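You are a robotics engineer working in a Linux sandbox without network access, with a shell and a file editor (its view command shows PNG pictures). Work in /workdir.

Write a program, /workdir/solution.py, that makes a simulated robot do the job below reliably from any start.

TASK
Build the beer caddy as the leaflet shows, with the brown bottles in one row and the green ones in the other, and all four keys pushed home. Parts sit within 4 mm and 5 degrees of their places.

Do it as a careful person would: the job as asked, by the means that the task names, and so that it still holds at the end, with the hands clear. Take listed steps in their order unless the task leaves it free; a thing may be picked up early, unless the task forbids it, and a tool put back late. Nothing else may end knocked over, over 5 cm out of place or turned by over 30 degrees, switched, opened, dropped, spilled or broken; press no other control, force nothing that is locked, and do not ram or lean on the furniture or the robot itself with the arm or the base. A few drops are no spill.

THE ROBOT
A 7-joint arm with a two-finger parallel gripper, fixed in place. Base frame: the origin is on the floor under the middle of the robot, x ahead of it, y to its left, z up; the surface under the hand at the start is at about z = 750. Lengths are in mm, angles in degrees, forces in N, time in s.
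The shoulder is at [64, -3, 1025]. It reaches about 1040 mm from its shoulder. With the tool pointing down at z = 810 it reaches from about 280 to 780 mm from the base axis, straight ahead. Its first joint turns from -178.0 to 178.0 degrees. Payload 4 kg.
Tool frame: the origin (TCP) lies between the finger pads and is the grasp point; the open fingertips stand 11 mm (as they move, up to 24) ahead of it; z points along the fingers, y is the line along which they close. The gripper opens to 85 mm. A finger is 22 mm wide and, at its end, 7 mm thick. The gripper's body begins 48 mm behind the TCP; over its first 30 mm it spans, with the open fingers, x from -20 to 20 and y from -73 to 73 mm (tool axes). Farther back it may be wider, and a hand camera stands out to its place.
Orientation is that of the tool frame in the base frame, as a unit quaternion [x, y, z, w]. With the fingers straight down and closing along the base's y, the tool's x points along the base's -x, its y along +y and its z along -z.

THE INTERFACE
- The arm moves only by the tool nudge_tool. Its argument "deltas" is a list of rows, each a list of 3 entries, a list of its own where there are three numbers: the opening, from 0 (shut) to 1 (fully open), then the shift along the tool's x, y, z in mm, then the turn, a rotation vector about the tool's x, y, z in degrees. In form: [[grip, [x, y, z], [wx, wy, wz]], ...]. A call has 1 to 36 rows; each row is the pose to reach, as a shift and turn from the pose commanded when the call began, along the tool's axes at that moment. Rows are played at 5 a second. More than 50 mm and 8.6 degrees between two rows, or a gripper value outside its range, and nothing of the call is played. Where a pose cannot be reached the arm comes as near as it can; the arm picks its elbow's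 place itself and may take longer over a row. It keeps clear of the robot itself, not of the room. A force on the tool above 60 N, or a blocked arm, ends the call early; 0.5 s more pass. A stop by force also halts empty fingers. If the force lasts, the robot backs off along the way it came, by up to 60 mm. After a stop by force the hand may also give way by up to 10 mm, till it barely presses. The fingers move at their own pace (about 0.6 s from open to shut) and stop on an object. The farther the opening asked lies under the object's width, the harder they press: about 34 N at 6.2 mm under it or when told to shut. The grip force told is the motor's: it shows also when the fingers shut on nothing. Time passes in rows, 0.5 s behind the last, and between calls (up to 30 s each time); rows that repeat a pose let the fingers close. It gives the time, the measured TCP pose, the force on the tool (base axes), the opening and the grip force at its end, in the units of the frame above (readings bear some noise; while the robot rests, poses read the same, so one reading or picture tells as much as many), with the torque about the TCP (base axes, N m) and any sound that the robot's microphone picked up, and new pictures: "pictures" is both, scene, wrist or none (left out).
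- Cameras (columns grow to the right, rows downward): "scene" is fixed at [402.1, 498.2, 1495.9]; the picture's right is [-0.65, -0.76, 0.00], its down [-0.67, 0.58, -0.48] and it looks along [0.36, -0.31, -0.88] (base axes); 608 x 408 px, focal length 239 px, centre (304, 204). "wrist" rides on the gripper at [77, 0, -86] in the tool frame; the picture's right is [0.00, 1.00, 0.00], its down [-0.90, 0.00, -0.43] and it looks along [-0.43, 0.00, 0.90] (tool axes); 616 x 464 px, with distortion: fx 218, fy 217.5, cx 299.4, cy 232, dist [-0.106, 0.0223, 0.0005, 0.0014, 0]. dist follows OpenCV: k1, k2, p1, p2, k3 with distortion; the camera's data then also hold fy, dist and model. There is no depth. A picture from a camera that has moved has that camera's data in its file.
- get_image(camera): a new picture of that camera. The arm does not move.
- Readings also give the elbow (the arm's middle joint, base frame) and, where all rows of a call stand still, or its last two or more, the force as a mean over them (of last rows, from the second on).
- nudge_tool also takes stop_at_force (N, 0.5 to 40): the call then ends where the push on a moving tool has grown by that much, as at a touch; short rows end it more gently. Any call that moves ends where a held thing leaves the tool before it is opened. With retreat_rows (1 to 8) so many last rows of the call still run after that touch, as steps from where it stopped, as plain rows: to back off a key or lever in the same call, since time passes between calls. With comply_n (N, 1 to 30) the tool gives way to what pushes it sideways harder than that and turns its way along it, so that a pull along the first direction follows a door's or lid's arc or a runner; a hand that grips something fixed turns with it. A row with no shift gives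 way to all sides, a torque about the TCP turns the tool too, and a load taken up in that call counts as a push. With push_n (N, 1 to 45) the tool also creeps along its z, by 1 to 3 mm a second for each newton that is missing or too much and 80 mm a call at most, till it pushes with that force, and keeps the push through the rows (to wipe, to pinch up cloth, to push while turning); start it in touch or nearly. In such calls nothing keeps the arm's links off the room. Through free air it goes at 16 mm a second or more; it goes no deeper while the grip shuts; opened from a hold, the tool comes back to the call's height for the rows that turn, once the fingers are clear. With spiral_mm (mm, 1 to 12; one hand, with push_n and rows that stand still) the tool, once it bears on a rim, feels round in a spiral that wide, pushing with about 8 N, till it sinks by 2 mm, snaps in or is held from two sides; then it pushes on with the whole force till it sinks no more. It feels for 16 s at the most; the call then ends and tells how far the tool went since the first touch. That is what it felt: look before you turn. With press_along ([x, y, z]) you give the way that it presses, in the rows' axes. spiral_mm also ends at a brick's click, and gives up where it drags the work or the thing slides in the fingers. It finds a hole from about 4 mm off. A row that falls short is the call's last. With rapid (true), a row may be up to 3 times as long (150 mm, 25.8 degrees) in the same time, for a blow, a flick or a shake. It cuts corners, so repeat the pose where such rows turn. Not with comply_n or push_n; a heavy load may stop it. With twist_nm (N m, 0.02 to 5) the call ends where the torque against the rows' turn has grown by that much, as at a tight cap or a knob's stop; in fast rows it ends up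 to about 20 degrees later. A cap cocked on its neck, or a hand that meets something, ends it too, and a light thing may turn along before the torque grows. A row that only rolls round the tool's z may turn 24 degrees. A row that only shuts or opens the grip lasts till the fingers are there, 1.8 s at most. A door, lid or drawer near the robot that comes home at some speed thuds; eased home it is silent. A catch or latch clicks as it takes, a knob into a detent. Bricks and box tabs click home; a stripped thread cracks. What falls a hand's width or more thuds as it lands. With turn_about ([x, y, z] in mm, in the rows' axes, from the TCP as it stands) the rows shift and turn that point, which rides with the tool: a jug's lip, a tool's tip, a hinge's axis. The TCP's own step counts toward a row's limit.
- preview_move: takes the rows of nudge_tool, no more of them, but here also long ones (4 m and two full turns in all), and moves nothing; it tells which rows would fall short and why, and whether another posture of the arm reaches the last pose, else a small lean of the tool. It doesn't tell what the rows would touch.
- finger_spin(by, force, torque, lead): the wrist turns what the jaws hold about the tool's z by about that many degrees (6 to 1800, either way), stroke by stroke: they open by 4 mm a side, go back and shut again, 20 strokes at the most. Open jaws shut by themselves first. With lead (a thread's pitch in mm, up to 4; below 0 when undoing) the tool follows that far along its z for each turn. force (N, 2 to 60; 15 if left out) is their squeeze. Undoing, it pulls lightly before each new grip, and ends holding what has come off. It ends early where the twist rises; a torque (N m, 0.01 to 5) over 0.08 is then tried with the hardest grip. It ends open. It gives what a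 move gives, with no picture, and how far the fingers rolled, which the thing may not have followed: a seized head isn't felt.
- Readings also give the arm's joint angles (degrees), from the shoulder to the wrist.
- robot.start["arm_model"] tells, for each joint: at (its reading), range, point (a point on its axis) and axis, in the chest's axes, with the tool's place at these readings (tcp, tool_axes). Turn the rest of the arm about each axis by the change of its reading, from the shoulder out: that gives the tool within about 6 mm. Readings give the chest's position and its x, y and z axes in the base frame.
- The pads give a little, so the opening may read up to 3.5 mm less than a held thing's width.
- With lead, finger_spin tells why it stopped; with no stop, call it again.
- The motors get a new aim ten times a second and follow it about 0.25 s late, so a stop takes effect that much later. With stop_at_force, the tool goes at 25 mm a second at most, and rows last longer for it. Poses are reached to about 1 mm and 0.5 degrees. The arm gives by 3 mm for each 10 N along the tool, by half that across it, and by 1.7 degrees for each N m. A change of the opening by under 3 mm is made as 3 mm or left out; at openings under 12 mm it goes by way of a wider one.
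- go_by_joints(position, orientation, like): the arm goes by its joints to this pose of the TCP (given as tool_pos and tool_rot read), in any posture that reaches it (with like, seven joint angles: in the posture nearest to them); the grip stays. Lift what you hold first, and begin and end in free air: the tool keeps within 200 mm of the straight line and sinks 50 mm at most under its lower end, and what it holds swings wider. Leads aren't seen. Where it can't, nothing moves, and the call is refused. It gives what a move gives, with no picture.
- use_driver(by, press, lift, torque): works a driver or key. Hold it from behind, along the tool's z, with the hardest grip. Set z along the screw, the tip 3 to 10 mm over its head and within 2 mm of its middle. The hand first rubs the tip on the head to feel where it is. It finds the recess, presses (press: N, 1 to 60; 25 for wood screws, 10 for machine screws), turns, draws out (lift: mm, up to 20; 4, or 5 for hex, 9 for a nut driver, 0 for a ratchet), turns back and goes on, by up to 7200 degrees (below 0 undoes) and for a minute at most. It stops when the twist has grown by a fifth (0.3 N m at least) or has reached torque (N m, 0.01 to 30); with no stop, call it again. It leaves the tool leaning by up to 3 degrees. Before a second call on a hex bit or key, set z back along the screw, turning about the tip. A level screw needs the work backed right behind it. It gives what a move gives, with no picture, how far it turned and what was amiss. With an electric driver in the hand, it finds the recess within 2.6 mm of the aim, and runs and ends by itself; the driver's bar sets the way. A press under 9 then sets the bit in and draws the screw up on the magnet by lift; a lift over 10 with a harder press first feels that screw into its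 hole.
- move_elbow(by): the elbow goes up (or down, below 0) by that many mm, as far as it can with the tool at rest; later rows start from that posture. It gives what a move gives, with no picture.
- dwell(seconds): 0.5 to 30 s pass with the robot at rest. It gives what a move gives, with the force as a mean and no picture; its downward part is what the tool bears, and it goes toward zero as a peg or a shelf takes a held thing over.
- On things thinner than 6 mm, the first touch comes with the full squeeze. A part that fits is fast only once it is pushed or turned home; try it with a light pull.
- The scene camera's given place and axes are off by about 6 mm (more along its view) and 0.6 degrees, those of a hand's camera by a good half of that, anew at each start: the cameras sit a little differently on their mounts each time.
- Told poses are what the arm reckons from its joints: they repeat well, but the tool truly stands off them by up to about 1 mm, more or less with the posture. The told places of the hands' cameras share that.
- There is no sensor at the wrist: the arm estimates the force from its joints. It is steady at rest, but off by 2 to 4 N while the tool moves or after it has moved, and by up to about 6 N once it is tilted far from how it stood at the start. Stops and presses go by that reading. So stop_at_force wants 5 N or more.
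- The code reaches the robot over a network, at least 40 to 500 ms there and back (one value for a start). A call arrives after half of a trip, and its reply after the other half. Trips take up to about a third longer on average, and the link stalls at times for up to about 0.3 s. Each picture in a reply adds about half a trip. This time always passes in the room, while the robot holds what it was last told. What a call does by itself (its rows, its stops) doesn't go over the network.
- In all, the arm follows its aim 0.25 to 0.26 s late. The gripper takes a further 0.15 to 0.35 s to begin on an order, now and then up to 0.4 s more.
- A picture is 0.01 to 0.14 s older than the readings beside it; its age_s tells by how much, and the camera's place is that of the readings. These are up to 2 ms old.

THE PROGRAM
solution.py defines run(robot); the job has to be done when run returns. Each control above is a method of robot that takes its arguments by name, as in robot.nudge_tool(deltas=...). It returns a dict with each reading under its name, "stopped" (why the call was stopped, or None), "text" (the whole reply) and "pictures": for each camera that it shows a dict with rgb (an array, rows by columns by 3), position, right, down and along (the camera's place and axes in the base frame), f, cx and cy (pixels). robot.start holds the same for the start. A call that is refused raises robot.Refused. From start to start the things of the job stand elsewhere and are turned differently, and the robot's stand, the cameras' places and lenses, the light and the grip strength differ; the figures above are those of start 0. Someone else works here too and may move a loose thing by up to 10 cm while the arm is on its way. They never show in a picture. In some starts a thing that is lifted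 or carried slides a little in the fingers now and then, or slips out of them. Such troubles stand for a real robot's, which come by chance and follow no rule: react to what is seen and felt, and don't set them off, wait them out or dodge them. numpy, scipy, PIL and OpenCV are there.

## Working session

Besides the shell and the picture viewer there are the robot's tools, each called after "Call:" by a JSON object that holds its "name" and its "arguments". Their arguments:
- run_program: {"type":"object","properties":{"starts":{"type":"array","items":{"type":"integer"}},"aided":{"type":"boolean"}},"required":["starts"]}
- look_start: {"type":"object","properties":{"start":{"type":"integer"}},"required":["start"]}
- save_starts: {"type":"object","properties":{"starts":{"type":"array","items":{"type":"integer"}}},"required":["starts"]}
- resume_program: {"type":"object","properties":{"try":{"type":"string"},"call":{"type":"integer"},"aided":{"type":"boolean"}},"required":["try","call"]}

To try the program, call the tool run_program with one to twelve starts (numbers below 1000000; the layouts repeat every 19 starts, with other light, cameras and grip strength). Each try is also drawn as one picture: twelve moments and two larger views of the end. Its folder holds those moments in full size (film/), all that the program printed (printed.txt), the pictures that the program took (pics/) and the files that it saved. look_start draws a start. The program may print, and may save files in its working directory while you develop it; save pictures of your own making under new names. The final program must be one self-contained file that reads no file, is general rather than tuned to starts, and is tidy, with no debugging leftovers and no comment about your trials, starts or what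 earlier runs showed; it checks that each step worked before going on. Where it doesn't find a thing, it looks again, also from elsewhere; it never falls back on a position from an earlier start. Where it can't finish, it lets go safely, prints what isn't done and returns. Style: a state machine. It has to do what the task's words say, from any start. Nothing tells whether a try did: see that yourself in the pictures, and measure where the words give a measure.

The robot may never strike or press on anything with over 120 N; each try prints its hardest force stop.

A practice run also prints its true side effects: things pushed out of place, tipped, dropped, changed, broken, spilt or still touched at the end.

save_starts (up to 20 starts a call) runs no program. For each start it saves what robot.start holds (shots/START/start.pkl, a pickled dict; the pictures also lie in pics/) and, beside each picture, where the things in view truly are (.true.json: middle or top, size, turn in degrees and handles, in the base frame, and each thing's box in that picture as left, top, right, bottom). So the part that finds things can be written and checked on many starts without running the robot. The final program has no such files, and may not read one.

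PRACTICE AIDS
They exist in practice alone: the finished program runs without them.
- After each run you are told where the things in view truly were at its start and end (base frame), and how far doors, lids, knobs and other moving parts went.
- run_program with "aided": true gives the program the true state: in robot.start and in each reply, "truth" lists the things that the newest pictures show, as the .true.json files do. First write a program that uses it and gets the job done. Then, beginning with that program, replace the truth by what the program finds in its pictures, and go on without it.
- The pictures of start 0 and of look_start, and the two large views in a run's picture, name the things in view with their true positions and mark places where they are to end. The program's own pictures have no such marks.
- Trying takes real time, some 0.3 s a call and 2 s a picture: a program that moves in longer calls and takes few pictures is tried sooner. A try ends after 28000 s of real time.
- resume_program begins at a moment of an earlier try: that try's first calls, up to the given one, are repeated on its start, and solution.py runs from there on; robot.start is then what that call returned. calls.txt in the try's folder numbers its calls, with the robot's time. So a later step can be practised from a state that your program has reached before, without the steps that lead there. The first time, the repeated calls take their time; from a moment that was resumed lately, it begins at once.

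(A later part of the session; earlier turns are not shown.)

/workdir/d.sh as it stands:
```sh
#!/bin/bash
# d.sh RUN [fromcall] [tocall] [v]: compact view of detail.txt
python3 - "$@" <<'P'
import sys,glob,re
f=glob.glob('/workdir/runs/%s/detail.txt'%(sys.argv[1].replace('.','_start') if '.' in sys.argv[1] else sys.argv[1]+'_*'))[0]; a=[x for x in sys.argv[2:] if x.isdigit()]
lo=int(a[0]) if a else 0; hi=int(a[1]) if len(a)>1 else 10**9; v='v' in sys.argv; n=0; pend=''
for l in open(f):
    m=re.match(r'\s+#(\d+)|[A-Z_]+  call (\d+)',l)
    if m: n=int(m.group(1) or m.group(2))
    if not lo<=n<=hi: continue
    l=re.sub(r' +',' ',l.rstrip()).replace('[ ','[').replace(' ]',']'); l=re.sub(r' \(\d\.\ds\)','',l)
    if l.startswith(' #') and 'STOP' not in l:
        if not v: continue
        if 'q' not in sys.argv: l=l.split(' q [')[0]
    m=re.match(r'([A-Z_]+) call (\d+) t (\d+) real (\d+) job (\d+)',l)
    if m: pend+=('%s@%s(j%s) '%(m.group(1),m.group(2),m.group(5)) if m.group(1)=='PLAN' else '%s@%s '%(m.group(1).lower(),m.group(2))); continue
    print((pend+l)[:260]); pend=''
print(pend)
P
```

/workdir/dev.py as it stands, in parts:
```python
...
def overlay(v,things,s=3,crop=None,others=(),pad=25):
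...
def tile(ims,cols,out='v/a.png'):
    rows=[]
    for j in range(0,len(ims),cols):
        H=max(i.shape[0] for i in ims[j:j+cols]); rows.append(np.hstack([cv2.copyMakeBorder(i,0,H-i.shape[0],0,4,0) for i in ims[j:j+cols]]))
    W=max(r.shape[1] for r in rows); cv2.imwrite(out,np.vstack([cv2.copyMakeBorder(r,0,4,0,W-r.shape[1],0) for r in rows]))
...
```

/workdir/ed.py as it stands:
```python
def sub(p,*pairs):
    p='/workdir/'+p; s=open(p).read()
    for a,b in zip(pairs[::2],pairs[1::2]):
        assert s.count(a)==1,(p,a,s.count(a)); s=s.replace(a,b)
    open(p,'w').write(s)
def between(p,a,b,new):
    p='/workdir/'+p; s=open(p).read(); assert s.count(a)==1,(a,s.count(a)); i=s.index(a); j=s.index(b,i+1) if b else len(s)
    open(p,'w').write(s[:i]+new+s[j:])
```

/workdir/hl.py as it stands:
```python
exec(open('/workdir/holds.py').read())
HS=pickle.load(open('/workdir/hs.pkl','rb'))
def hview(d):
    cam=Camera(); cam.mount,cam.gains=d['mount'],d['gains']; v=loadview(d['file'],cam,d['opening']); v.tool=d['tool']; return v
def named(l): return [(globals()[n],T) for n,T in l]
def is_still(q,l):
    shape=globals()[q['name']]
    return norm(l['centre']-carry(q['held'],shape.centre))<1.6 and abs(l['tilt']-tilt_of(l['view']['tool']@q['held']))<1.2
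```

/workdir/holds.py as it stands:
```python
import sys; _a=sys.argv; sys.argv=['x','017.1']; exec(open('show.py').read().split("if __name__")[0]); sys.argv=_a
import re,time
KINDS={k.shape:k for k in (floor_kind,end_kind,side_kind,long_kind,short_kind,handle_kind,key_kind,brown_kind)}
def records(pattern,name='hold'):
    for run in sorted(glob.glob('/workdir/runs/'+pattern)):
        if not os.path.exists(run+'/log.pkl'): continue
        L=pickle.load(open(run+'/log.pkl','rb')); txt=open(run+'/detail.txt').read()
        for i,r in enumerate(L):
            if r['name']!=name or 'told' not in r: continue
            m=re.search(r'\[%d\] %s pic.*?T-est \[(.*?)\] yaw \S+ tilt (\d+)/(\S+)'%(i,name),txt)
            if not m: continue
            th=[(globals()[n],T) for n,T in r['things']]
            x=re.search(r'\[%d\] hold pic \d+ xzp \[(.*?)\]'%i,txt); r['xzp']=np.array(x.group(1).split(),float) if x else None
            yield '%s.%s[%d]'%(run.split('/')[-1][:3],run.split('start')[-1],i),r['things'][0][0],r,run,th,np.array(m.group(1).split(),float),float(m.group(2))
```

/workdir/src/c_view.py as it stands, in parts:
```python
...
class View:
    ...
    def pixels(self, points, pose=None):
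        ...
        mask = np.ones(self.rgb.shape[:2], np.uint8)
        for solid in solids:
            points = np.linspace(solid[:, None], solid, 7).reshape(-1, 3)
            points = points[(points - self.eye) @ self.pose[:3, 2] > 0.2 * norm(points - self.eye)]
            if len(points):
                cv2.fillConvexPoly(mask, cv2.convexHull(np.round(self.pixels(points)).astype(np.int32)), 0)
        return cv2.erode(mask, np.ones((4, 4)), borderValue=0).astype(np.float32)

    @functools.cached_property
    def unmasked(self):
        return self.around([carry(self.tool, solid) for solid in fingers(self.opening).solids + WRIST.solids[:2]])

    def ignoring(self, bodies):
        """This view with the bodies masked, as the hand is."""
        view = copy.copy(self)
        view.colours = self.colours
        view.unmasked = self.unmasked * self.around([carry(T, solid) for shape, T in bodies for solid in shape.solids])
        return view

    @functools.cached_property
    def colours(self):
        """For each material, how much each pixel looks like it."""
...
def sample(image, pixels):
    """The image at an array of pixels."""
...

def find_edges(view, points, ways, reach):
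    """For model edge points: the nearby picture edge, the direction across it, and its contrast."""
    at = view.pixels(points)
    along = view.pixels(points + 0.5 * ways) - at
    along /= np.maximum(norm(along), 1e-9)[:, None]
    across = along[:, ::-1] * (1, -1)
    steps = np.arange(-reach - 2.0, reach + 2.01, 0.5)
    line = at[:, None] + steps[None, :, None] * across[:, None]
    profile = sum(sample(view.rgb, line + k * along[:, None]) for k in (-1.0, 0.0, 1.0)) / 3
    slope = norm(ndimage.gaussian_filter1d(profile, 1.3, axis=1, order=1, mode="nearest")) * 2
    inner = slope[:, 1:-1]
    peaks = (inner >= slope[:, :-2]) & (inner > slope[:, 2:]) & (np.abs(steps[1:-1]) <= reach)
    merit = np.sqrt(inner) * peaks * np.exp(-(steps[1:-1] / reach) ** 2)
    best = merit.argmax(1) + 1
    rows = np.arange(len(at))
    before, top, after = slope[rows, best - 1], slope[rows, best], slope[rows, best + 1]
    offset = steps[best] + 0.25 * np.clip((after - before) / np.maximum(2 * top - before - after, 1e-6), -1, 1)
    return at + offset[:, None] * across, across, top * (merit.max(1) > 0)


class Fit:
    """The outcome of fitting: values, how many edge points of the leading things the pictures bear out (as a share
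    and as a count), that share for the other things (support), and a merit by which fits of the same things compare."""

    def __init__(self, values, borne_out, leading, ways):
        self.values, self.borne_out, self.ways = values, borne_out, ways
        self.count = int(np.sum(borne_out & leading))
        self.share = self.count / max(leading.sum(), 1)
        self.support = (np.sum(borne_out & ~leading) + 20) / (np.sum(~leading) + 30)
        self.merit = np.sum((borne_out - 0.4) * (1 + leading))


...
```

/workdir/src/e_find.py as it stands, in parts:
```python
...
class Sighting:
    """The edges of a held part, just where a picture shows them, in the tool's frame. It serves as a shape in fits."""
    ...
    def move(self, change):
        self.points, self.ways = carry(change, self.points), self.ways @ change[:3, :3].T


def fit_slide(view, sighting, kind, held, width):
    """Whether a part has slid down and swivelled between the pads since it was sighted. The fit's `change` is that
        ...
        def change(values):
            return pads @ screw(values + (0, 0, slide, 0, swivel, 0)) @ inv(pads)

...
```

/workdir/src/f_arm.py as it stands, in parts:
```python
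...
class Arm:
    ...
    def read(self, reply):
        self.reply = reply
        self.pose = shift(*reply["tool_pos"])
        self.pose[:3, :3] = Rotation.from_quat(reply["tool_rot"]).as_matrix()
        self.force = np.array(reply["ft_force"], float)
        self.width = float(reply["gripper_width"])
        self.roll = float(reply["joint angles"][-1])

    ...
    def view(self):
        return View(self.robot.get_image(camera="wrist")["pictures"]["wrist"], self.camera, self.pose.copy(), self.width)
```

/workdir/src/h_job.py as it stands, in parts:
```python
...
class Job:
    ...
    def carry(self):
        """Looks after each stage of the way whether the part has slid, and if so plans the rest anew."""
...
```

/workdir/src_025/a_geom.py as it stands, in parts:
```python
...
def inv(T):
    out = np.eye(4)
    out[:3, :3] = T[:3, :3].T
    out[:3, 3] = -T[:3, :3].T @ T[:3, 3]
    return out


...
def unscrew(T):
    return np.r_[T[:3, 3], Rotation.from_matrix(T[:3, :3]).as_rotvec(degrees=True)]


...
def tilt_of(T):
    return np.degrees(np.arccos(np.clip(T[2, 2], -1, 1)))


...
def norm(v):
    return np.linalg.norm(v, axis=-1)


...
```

```bash
cd /workdir && cp -r src src_026 && cat ed.py && python3 - <<'E'
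exec(open('ed.py').read())
between('src/c_view.py','def find_edges','class Fit:','''def find_edges(view, points, ways, reach):
    """For model edge points: the nearby picture edge, the direction across it, and its contrast. The lens blurs the
    light itself, so that is where an edge is located. In the shade, contrast counts as much more as the grain allows."""
    at = view.pixels(points)
    along = view.pixels(points + 0.5 * ways) - at
    along /= np.maximum(norm(along), 1e-9)[:, None]
    across = along[:, ::-1] * (1, -1)
    steps = np.arange(-reach - 2.0, reach + 2.01, 0.5)
    line = at[:, None] + steps[None, :, None] * across[:, None]
    profile = sum(sample(view.rgb, line + k * along[:, None]) for k in (-1.0, 0.0, 1.0)) / 3
    contrast, slope = (2 * norm(ndimage.gaussian_filter1d(levels, 1.3, axis=1, order=1, mode="nearest"))
                       for levels in (profile, profile ** 2.2))
    contrast *= np.clip(90 / (profile.mean(2) + 1), 1, max(1, 1.5 / view.grain))
    inner = slope[:, 1:-1]
    peaks = (inner >= slope[:, :-2]) & (inner > slope[:, 2:]) & (np.abs(steps[1:-1]) <= reach)
    merit = np.sqrt(contrast[:, 1:-1]) * peaks * np.exp(-(steps[1:-1] / reach) ** 2)
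    best = merit.argmax(1) + 1
    rows = np.arange(len(at))
    before, top, after = slope[rows, best - 1], slope[rows, best], slope[rows, best + 1]
    offset = steps[best] + 0.25 * np.clip((after - before) / np.maximum(2 * top - before - after, 1e-6), -1, 1)
    return at + offset[:, None] * across, across, contrast[rows, best] * (merit.max(1) > 0)


''')
sub('src/c_view.py','''    def ignoring(self''','''    @functools.cached_property
    def grain(self):
        slope = ndimage.gaussian_filter1d(cv2.blur(self.rgb, (1, 3))[::6], 0.65, axis=1, order=1)
        return max(0.75, np.percentile(norm(slope), 30))

    def ignoring(self''')
E
grep -n "def find_edges" -A3 src/c_view.py | head; python3 - <<'E'
exec(open('/workdir/hl.py').read())
q=[q for q in HS if q['tag']=='026.22[174]'][0]
v=hview(q['later'][0]['view']); P=v.tool@q['held']; u=v.pixels(carry(P,[7,0,10])); print(u)
x,y=np.round(u).astype(int); print(v.rgb[y,x-12:x+13].astype(int).T)
print(v.pixels(carry(P,[[7,-5,10],[7,5,10],[-7,-5,10],[-7,5,10]])))
E
```

```text
def sub(p,*pairs):
    p='/workdir/'+p; s=open(p).read()
    for a,b in zip(pairs[::2],pairs[1::2]):
        assert s.count(a)==1,(p,a,s.count(a)); s=s.replace(a,b)
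    open(p,'w').write(s)
def between(p,a,b,new):
    p='/workdir/'+p; s=open(p).read(); assert s.count(a)==1,(a,s.count(a)); i=s.index(a); j=s.index(b,i+1) if b else len(s)
    open(p,'w').write(s[:i]+new+s[j:])
159:def find_edges(view, points, ways, reach):
160-    """For model edge points: the nearby picture edge, the direction across it, and its contrast. The lens blurs the
161-    light itself, so that is where an edge is located. In the shade, contrast counts as much more as the grain allows."""
162-    at = view.pixels(points)
[297.43 239.63]
[[190 191 193 198 204 186 141 116 119 121 123 125 123 121 118 122 120 118 114 117 112 140 183 199 179]
 [203 203 204 208 208 182 128  97  94  95  95  96  95  94  91  93  94  90  86  89  88 130 184 206 188]
 [189 189 190 192 188 163 101  61  54  54  57  56  55  52  51  56  52  48  46  55  62 107 166 190 177]]
[[306.02 239.59]
 [288.84 239.67]
 [305.28 237.04]
 [289.81 237.11]]
```

```bash
cd /workdir && cat > sq.py <<'E'
# sq.py TAG[:n,n] ... : sighting view and later views with the sighting's points (unmoved)
exec(open('/workdir/hl.py').read())
opt=dict(a.split('=') for a in sys.argv[1:] if '=' in a); ims=[]
for a in [a for a in sys.argv[1:] if '=' not in a]:
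    tag,_,ns=a.partition(':'); q=[q for q in HS if q['tag']==tag][0]; shape=globals()[q['name']]
    v=hview(q['view']); s=Sighting(v,shape,q['held'],named(q['others'])); P=v.pixels(carry(v.tool,s.points)); pad=int(opt.get('pad',25))
    lo=np.clip(P.min(0)-pad,0,(600,450)); hi=np.clip(P.max(0)+pad,16,(616,464))
    for d in [q['view']]+[q['later'][int(n)]['view'] for n in (ns or '0').split(',')]:
        w=hview(d); ims.append(overlay(w,[(s,w.tool)],s=int(opt.get('s',3)),crop=(*lo,*hi)))
tile(ims,int(opt.get('c',6)))
E
python3 sq.py '026.19[68]:0,2' '026.19[110]:0,2' '026.20[87]:0,1' '026.31[22]:0' s=3 c=11 pad=22
```

```text
(no output)
```

View /workdir/v/a.png

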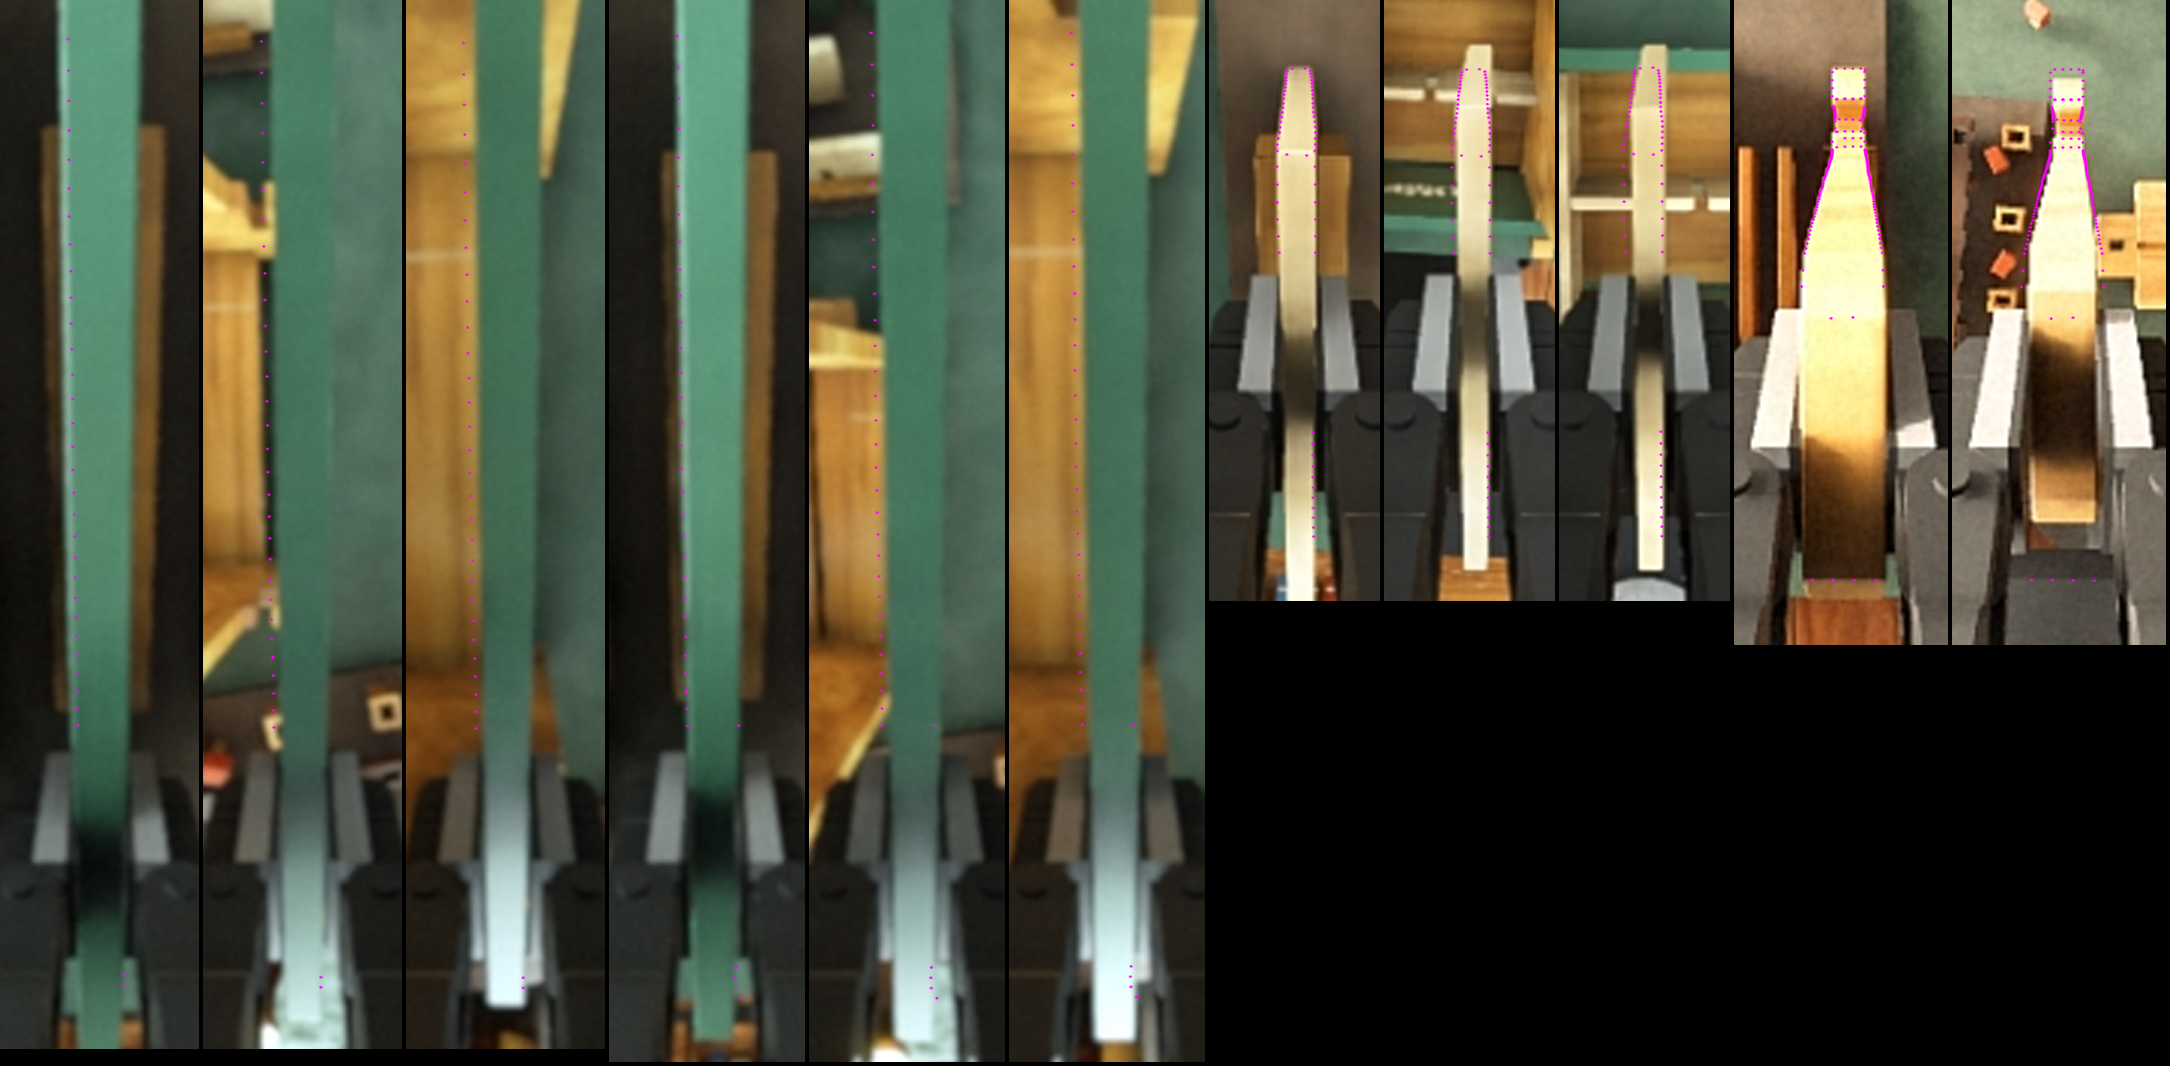

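```bash
cd /workdir && ./d.sh 026.19 275 640 | grep -E "refit|TROUBLE|PLAN|STOP|touch|sight|seat" | cut -c1-170 | head -50; python3 - <<'E'
exec(open('/workdir/hl.py').read())
np.set_printoptions(precision=1,suppress=True)
for tag in ('026.19[68]','026.19[110]'):
    q=[q for q in HS if q['tag']==tag][0]; v=hview(q['view']); P=v.tool@q['held']; print(unscrew(v.camera.mount), unscrew(inv(v.tool)@v.pose)[:3],unscrew(q['held']))
    for x in(-40,0,30):
        u=v.pixels(carry(P,[[x,-4.5,80],[x,4.5,80]])); y=int(round(u[0,1])); x0=int(u[:,0].min())-5; print(u[:,0]-x0,y, v.rgb[y,x0:x0+38,1].astype(int))
E
```

```text
 #279 STOP stopped in row 8: the force on the tool changed by as much a [-0.3 -0.8 0.3]
TROUBLE the part is stuck
insert@287  #290 STOP stopped in row 10: the force on the tool changed by as much [-0.8 0.3 -2.8]
 #296 STOP stopped in row 10: the force on the tool changed by as much [-1.6 -1.6 0.3]
 #300 STOP stopped in row 10: the force on the tool changed by as much [0. -1.7 0.7]
 #308 STOP stopped in row 10: the force on the tool changed by as much [-2.9 0.7 1.3]
TROUBLE the part does not go in
insert@316  #321 STOP stopped in row 10: the force on the tool changed by as much [-1.1 0.8 1.]
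 #329 STOP stopped in row 10: the force on the tool changed by as much [-0.9 0.8 0.8]
 #333 STOP stopped in row 10: the force on the tool changed by as much [2.3 0.8 0.1]
TROUBLE the part does not go in
insert@341  #344 STOP stopped in row 9: the force on the tool changed by as much a [-1.2 -0.1 -0.8]
 #352 STOP stopped in row 10: the force on the tool changed by as much [-1.4 -1.8 -1.]
 #356 STOP stopped in row 10: the force on the tool changed by as much [-0.1 -0.2 -0.1]
TROUBLE the part does not go in
recover@358 let_go@359  #360 STOP stopped in row 13: the force on the tool changed by as much [0.1 -0.6 -0.4]
PLAN@378(j4)  plan side: side at [532.8 -248. 808.8] tilt 0 g0 -> [0. 67.5 35.]
inspect@378 pick@378  [109] refit pic 381 side d [1.6 0.8 -0.1] sh 0.92 n 126 T-est [1.3 1.8 -10.8] yaw 0.2 tilt 0/0.5
 #403 STOP stopped in row 9: the force on the tool changed by as much a [0.2 -1.3 0.9]
TROUBLE the part is stuck
insert@409  touch beyond -9.8
TROUBLE the part is stuck
insert@424  #429 STOP stopped in row 10: the force on the tool changed by as much [0.2 0.1 1.1]
 touch beyond 0.6
PLAN@454(j4)  plan side: side at [540.2 -205.7 798.] tilt 0 g0 -> [0. 67.5 35.]
inspect@454 pick@454  [130] refit pic 457 side d [-0.5 1.9 -0.4] sh 0.94 n 129 T-est [0.4 -1.1 0.] yaw 0.3 tilt 0/0.0
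insert@469  touch beyond 0.4
release@477 verify@479  [136] seat pic 480 d [-0.2 -0. 0.6 -0. -0.3 0.1] cad [-0.4 -0. -0.3 -0.1 0.] sh 0.99 n 136 err 0.16 T-est [-0.8 -0.2 -0.3] yaw -0.0 tilt 0/0.3
PLAN@480(j5)  plan side: side at [532.9 -248.2 808.8] tilt 0 g0 -> [0. -67.5 35.]
inspect@480 pick@480  [137] refit pic 484 side d [1.8 0.7 -0.1] sh 0.93 n 125 T-est [1.6 1.6 -10.8] yaw -0.4 tilt 0/0.5
insert@496  touch beyond -10.7
TROUBLE the part is stuck
insert@509  touch beyond -10.4
TROUBLE the part is stuck
insert@526  #531 STOP stopped in row 10: the force on the tool changed by as much [-0.6 -0.4 0.]
 touch beyond -3.1
PLAN@556(j5)  plan side: side at [537. -247.7 808.8] tilt 0 g0 -> [0. -67.5 35.]
inspect@556 pick@556  [159] refit pic 559 side d [-0.8 0.3 -0.1] sh 0.93 n 127 T-est [-0.9 1.4 -10.8] yaw -0.6 tilt 0/0.5
insert@571  #577 STOP stopped in row 9: the force on the tool changed by as much a [-2.5 -0.3 0.5]
TROUBLE the part is stuck
insert@583  touch beyond -10.8
TROUBLE the part is stuck
insert@598  #603 STOP stopped in row 10: the force on the tool changed by as much [-1.3 0.6 0.3]
 #607 STOP stopped in row 10: the force on the tool changed by as much [-1. 1. 0.3]
 touch beyond -0.2
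PLAN@632(j5)  plan side: side at [537. -247.7 808.8] tilt 0 g1 -> [0. -67.5 35.]
inspect@632 pick@632  [180] refit pic 635 side d [-0.2 0.1 -0.2] sh 0.86 n 116 T-est [-0.3 1.3 -10.8] yaw 0.2 tilt 0/0.5
[-0.4  2.8 -9.8 -0.1  0.   0.1] [ 77.6  -1.  -95. ] [  61.8   -0.    76.6    0.  -179.9    0. ]
[ 5.5 30.9] 59 [ 65  89 136 173 173 157 150 150 150 150 150 150 151 152 153 153 151 153 152 151 151 151 153 154 156 152 139 116  97  88  82  80  82  83  85  77  62  43]
[ 5.8 27.5] 171 [ 24  44  91 139 161 153 142 138 138 139 138 137 138 139 138 138 136 136 138 141 140 138 137 127 110  92  81  79  80  81  79  71  53  34  24  24  24  25]
[ 5.7 24.9] 236 [ 49  51  66  95 116 112 102 101 104 103 106 107 106 105 105 104 106 108 109 109 109 101  80  56  44  42  40  40  38  34  30  26  27  27  28  30  31  31]
[-0.4  2.8 -9.8 -0.1  0.   0.1] [ 78.   -0.8 -95.1] [  62.4    0.    76.2    0.  -180.     0. ]
[ 5.7 31.2] 58 [ 76  74  72  95 147 183 180 166 163 162 161 160 160 160 161 161 161 160 159 160 157 158 159 161 161 152 128 105  90  84  83  85  86  89  93  91  79  57]
[ 5.2 27. ] 171 [ 36  40  56 100 144 160 151 143 143 144 144 146 147 146 144 144 144 145 144 143 145 143 130 110  92  79  76  77  78  79  77  67  48  31  27  28  29  28]
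[ 5.3 24.5] 236 [ 23  23  30  55  93 118 116 106 104 106 108 105 106 107 108 106 105 106 106 102  95  78  52  32  28  29  29  30  29  29  30  30  31  31  30  30  28  30]
```

```bash
cd /workdir && cat > t39.py <<'E'
# replays hold sequences: t39.py [extra code file] [kinds]
exec(open('/workdir/hl.py').read())
import multiprocessing as mp
np.set_printoptions(precision=1,suppress=True)
cv2.setNumThreads(1)
for a in sys.argv[1:]:
    if a.endswith('.py'): exec(open(a).read())
names=[a for a in sys.argv[1:] if a.isupper()] or ['KEY','SIDE','SHORT','LONG','END','HANDLE','BOTTLE']
def one(q):
    shape=globals()[q['name']]; kind=KINDS[shape]; held=q['held']; v=hview(q['view'])
    s=Sighting(v,shape,held,named(q['others'])); out=[]
    for l in q['later'][:3]:
        if norm(l['centre']-carry(q['held'],shape.centre))>30 or abs(l['tilt']-tilt_of(l['view']['tool']@q['held']))>40: break
        w=hview(l['view']); f=None
        if len(s.points)>=15:
            f=fit_slide(w,s,kind,held,q['width'])
            if f.change is not None: held=f.change@held; s.move(f.change)
        e=w.tool[:3,:3]@(l['centre']-carry(held,shape.centre)); e0=w.tool[:3,:3]@(l['centre']-carry(q['held'],shape.centre))
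        flat_=lambda e:(norm(e[:2]-w.tool[:2,1]*(e@w.tool[:3,1])),e[2])
        out.append((*flat_(e),l['tilt']-tilt_of(w.tool@held),*flat_(e0),l['tilt']-tilt_of(w.tool@q['held']),f is not None and f.change is not None,f.share if f else 0,len(s.points)))
    return out
qs=[q for q in HS if q['name'] in names]
t=time.time()
with mp.Pool(2) as p: R=p.map(one,qs,4)
bad=lambda a,b,c:a>2.6 or abs(b)>4 or abs(c)>2.8
for n in names:
    rs=[(q,r) for q,r in zip(qs,R) if q['name']==n and r]
    B=[(q,r) for q,r in rs if bad(*r[-1][:3])]
    print(n,len(rs),'bad',len(B),'bad if ignored',sum(bad(*r[-1][3:6]) for q,r in rs),'flagged',sum(any(x[6] for x in r) for q,r in rs),'rms',np.sqrt(np.mean(np.array([r[-1][:3] for q,r in rs])**2,0)).round(2).tolist(),'low share',sum(r[-1][7]<.35 for q,r in rs))
    if 'v' in sys.argv:
      for q,r in B: print('   ',q['tag'],np.array(r[-1][:3]),'true',np.array(r[-1][3:6]),[int(x[6]) for x in r],'sh %.2f n %d'%r[-1][7:])
print('%.0f s'%(time.time()-t))
E
OMP_NUM_THREADS=1 OPENBLAS_NUM_THREADS=1 python3 t39.py v
```

```text
KEY 175 bad 17 bad if ignored 6 flagged 85 rms [1.35, 1.31, 2.97] low share 2
    018.1[249] [3.  2.  0.1] true [ 1.  -0.5  0.3] [1, 1, 0] sh 1.00 n 44
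    019.20[183] [  0.5  10.9 -15. ] true [0.  0.7 0.8] [1, 1, 0] sh 0.78 n 43
    019.22[7] [ 1.3  3.1 -7.5] true [  3.5 -14.7  -5.1] [1, 0, 1] sh 0.34 n 64
    019.23[212] [ 1.2 -0.3 -3. ] true [ 1.9 -0.2 -0.1] [1, 0] sh 0.94 n 18
    019.25[34] [ 3.2  0.5 -9.4] true [ 0.  -1.7  0.8] [0, 1] sh 0.80 n 49
    019.29[38] [ 0.4 -0.2 -2.8] true [ 0.8 -0.2 -0.2] [0, 1] sh 0.86 n 35
    025.24[137] [2.  2.4 4. ] true [0.1 0.1 0. ] [1, 1, 0] sh 0.77 n 39
    025.25[185] [ 1.4  1.  -8. ] true [ 0.4 -1.1 -0.1] [1, 1] sh 0.79 n 38
    025.27[34] [ 0.5 -0.6  3.2] true [ 1.2 -0.6 -0.2] [1, 1, 1] sh 0.89 n 47
    026.22[44] [  3.9   1.  -10.9] true [ 0.3 -2.6 -1.1] [1, 0, 1] sh 0.90 n 48
    026.22[52] [ 3.6 -1.3  0.6] true [ 2.1 -2.7 -0.9] [1, 0, 0] sh 0.80 n 41
    026.26[55] [  6.5   3.2 -18.9] true [0.  0.9 0.7] [0, 1] sh 0.59 n 49
    026.26[171] [  4.8   1.5 -17.5] true [ 0.7  1.  -0.1] [1, 0] sh 0.54 n 48
    026.29[45] [1.8 0.  7.3] true [ 1.  -0.5  0.3] [1, 0, 0] sh 0.91 n 34
    026.29[63] [ 1.7  0.4 -7.2] true [1.2 0.3 0.8] [1, 0] sh 0.84 n 32
    026.30[172] [ 2.  -0.6 -6.2] true [ 0.1 -2.1 -0.7] [1, 0, 0] sh 0.94 n 18
    026.30[207] [ 0.4 -4.3  0.8] true [ 2.7 -4.   2.7] [1, 0, 1] sh 0.95 n 42
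SIDE 63 bad 11 bad if ignored 7 flagged 7 rms [1.08, 3.09, 0.92] low share 0
    018.1[62] [ 0.4  5.7 -1.1] true [ 0.9  0.1 -0.3] [1, 0] sh 0.90 n 65
    019.20[61] [1.5 4.6 0.6] true [ 0.8 -3.5  1.6] [1, 0, 0] sh 0.69 n 67
    025.19[67] [ 3.2 -2.7  1.9] true [ 3.2 -2.7  1.9] [0, 0] sh 0.74 n 67
    025.21[75] [0.  4.3 0.2] true [ 0.5 -0.4  0.4] [1, 0, 0] sh 0.74 n 64
    026.19[68] [ 2.5 -1.1  2.9] true [  2.4 -14.5   2.4] [1, 0, 0] sh 0.94 n 33
    026.19[110] [  1.3 -10.4  -0.2] true [  1.3 -10.4  -0.2] [0, 0, 0] sh 0.97 n 35
    026.19[138] [  2.2 -10.6  -0.1] true [  2.2 -10.6  -0.1] [0, 0, 0] sh 0.88 n 34
    026.19[160] [  0.2 -13.6   1.9] true [  0.2 -13.6   1.9] [0, 0, 0] sh 0.97 n 33
    026.19[181] [ 1.5  6.6 -0.3] true [  0.  -10.2  -0.9] [1, 0, 0] sh 0.74 n 56
    026.22[66] [ 0.4 -4.5  3. ] true [ 0.4 -4.5  3. ] [0, 0, 0] sh 0.79 n 73
    026.26[68] [ 1.1  6.1 -4.4] true [ 0.5  1.4 -0.1] [0, 1, 0] sh 0.73 n 67
SHORT 58 bad 2 bad if ignored 2 flagged 9 rms [1.66, 2.41, 2.0] low share 0
    025.27[80] [  5.8 -10.7 -14.4] true [ 0.5  0.2 -0.4] [0, 0, 1] sh 0.87 n 62
    026.20[87] [  9.7 -13.9   3.9] true [  5.6 -16.8   0.1] [1, 1, 0] sh 0.97 n 65
LONG 29 bad 0 bad if ignored 1 flagged 7 rms [0.92, 0.79, 0.7] low share 0
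END 68 bad 5 bad if ignored 14 flagged 25 rms [0.91, 1.66, 0.45] low share 0
    025.32[22] [ 0.5  7.2 -0.7] true [ 0.7  0.2 -0.4] [0, 0, 1] sh 0.80 n 163
    026.19[10] [ 0.3 -4.7 -0.3] true [ 3.6 -9.  -1.9] [0, 1, 0] sh 0.99 n 168
    026.29[17] [0.4 4.9 0.2] true [ 2.1 -7.6  0.7] [0, 0, 1] sh 0.98 n 167
    026.30[34] [ 0.5 -5.5 -0.2] true [ 1.2 -4.1 -0.7] [1, 0, 0] sh 0.74 n 177
    026.33[10] [ 0.3  5.  -0.1] true [ 5.5 -3.  -2.6] [1, 0, 0] sh 0.97 n 176
HANDLE 59 bad 2 bad if ignored 8 flagged 17 rms [0.75, 1.47, 0.5] low share 0
    018.1[225] [ 0.4  5.  -0.1] true [ 0.5  0.6 -0.3] [0, 0, 1] sh 0.75 n 70
    018.4[153] [ 0.5 -5.5 -1. ] true [ 0.1 -8.2 -1.3] [1, 0, 0] sh 0.79 n 75
BOTTLE 98 bad 6 bad if ignored 17 flagged 32 rms [1.19, 0.99, 0.6] low share 0
    018.1[110] [ 3.6 -0.7 -0.8] true [1.2 0.  0.9] [1, 0] sh 0.35 n 93
    018.2[134] [ 3.5  1.6 -0.6] true [ 0.6 -0.1  0.1] [1, 0, 0] sh 0.61 n 75
    018.4[110] [2.8 0.7 0.9] true [2.8 0.7 0.9] [0, 0] sh 0.66 n 77
    019.23[156] [ 2.9 -2.6  1. ] true [21.1  0.2  1.9] [1, 0, 0] sh 0.63 n 91
    025.21[120] [ 2.7  0.  -1.3] true [1.4 1.8 0.6] [1, 0, 0] sh 0.89 n 66
    026.26[6] [ 3.  -2.4  0.8] true [ 3.1 -1.3  0.1] [1, 0, 0] sh 0.63 n 88
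472 s
```

```bash
cd /workdir && python3 - <<'E'
exec(open('/workdir/hl.py').read())
ims=[]
for name,ks in (('SIDE',(3,20,40)),('SHORT',(3,30)),('LONG',(3,20)),('HANDLE',(2,3)),('END',(5,))):
    qs=[q for q in HS if q['name']==name]
    for k in ks:
        q=qs[k]; shape=globals()[name]; w=hview(q['later'][0]['view']); m=w.unmasked.copy(); w.unmasked=np.ones_like(m)
        im=overlay(w,[(shape,w.tool@q['held'])],s=3,crop=(265,230,335,464))
        c=cv2.resize(m,None,fx=3,fy=3,interpolation=0)[690:1392,795:1005]; e=cv2.Canny((c*255).astype('u1'),9,9)>0; im[e]=(0,255,255); ims.append(im)
tile(ims,10)
E
```

```text
(no output)
```

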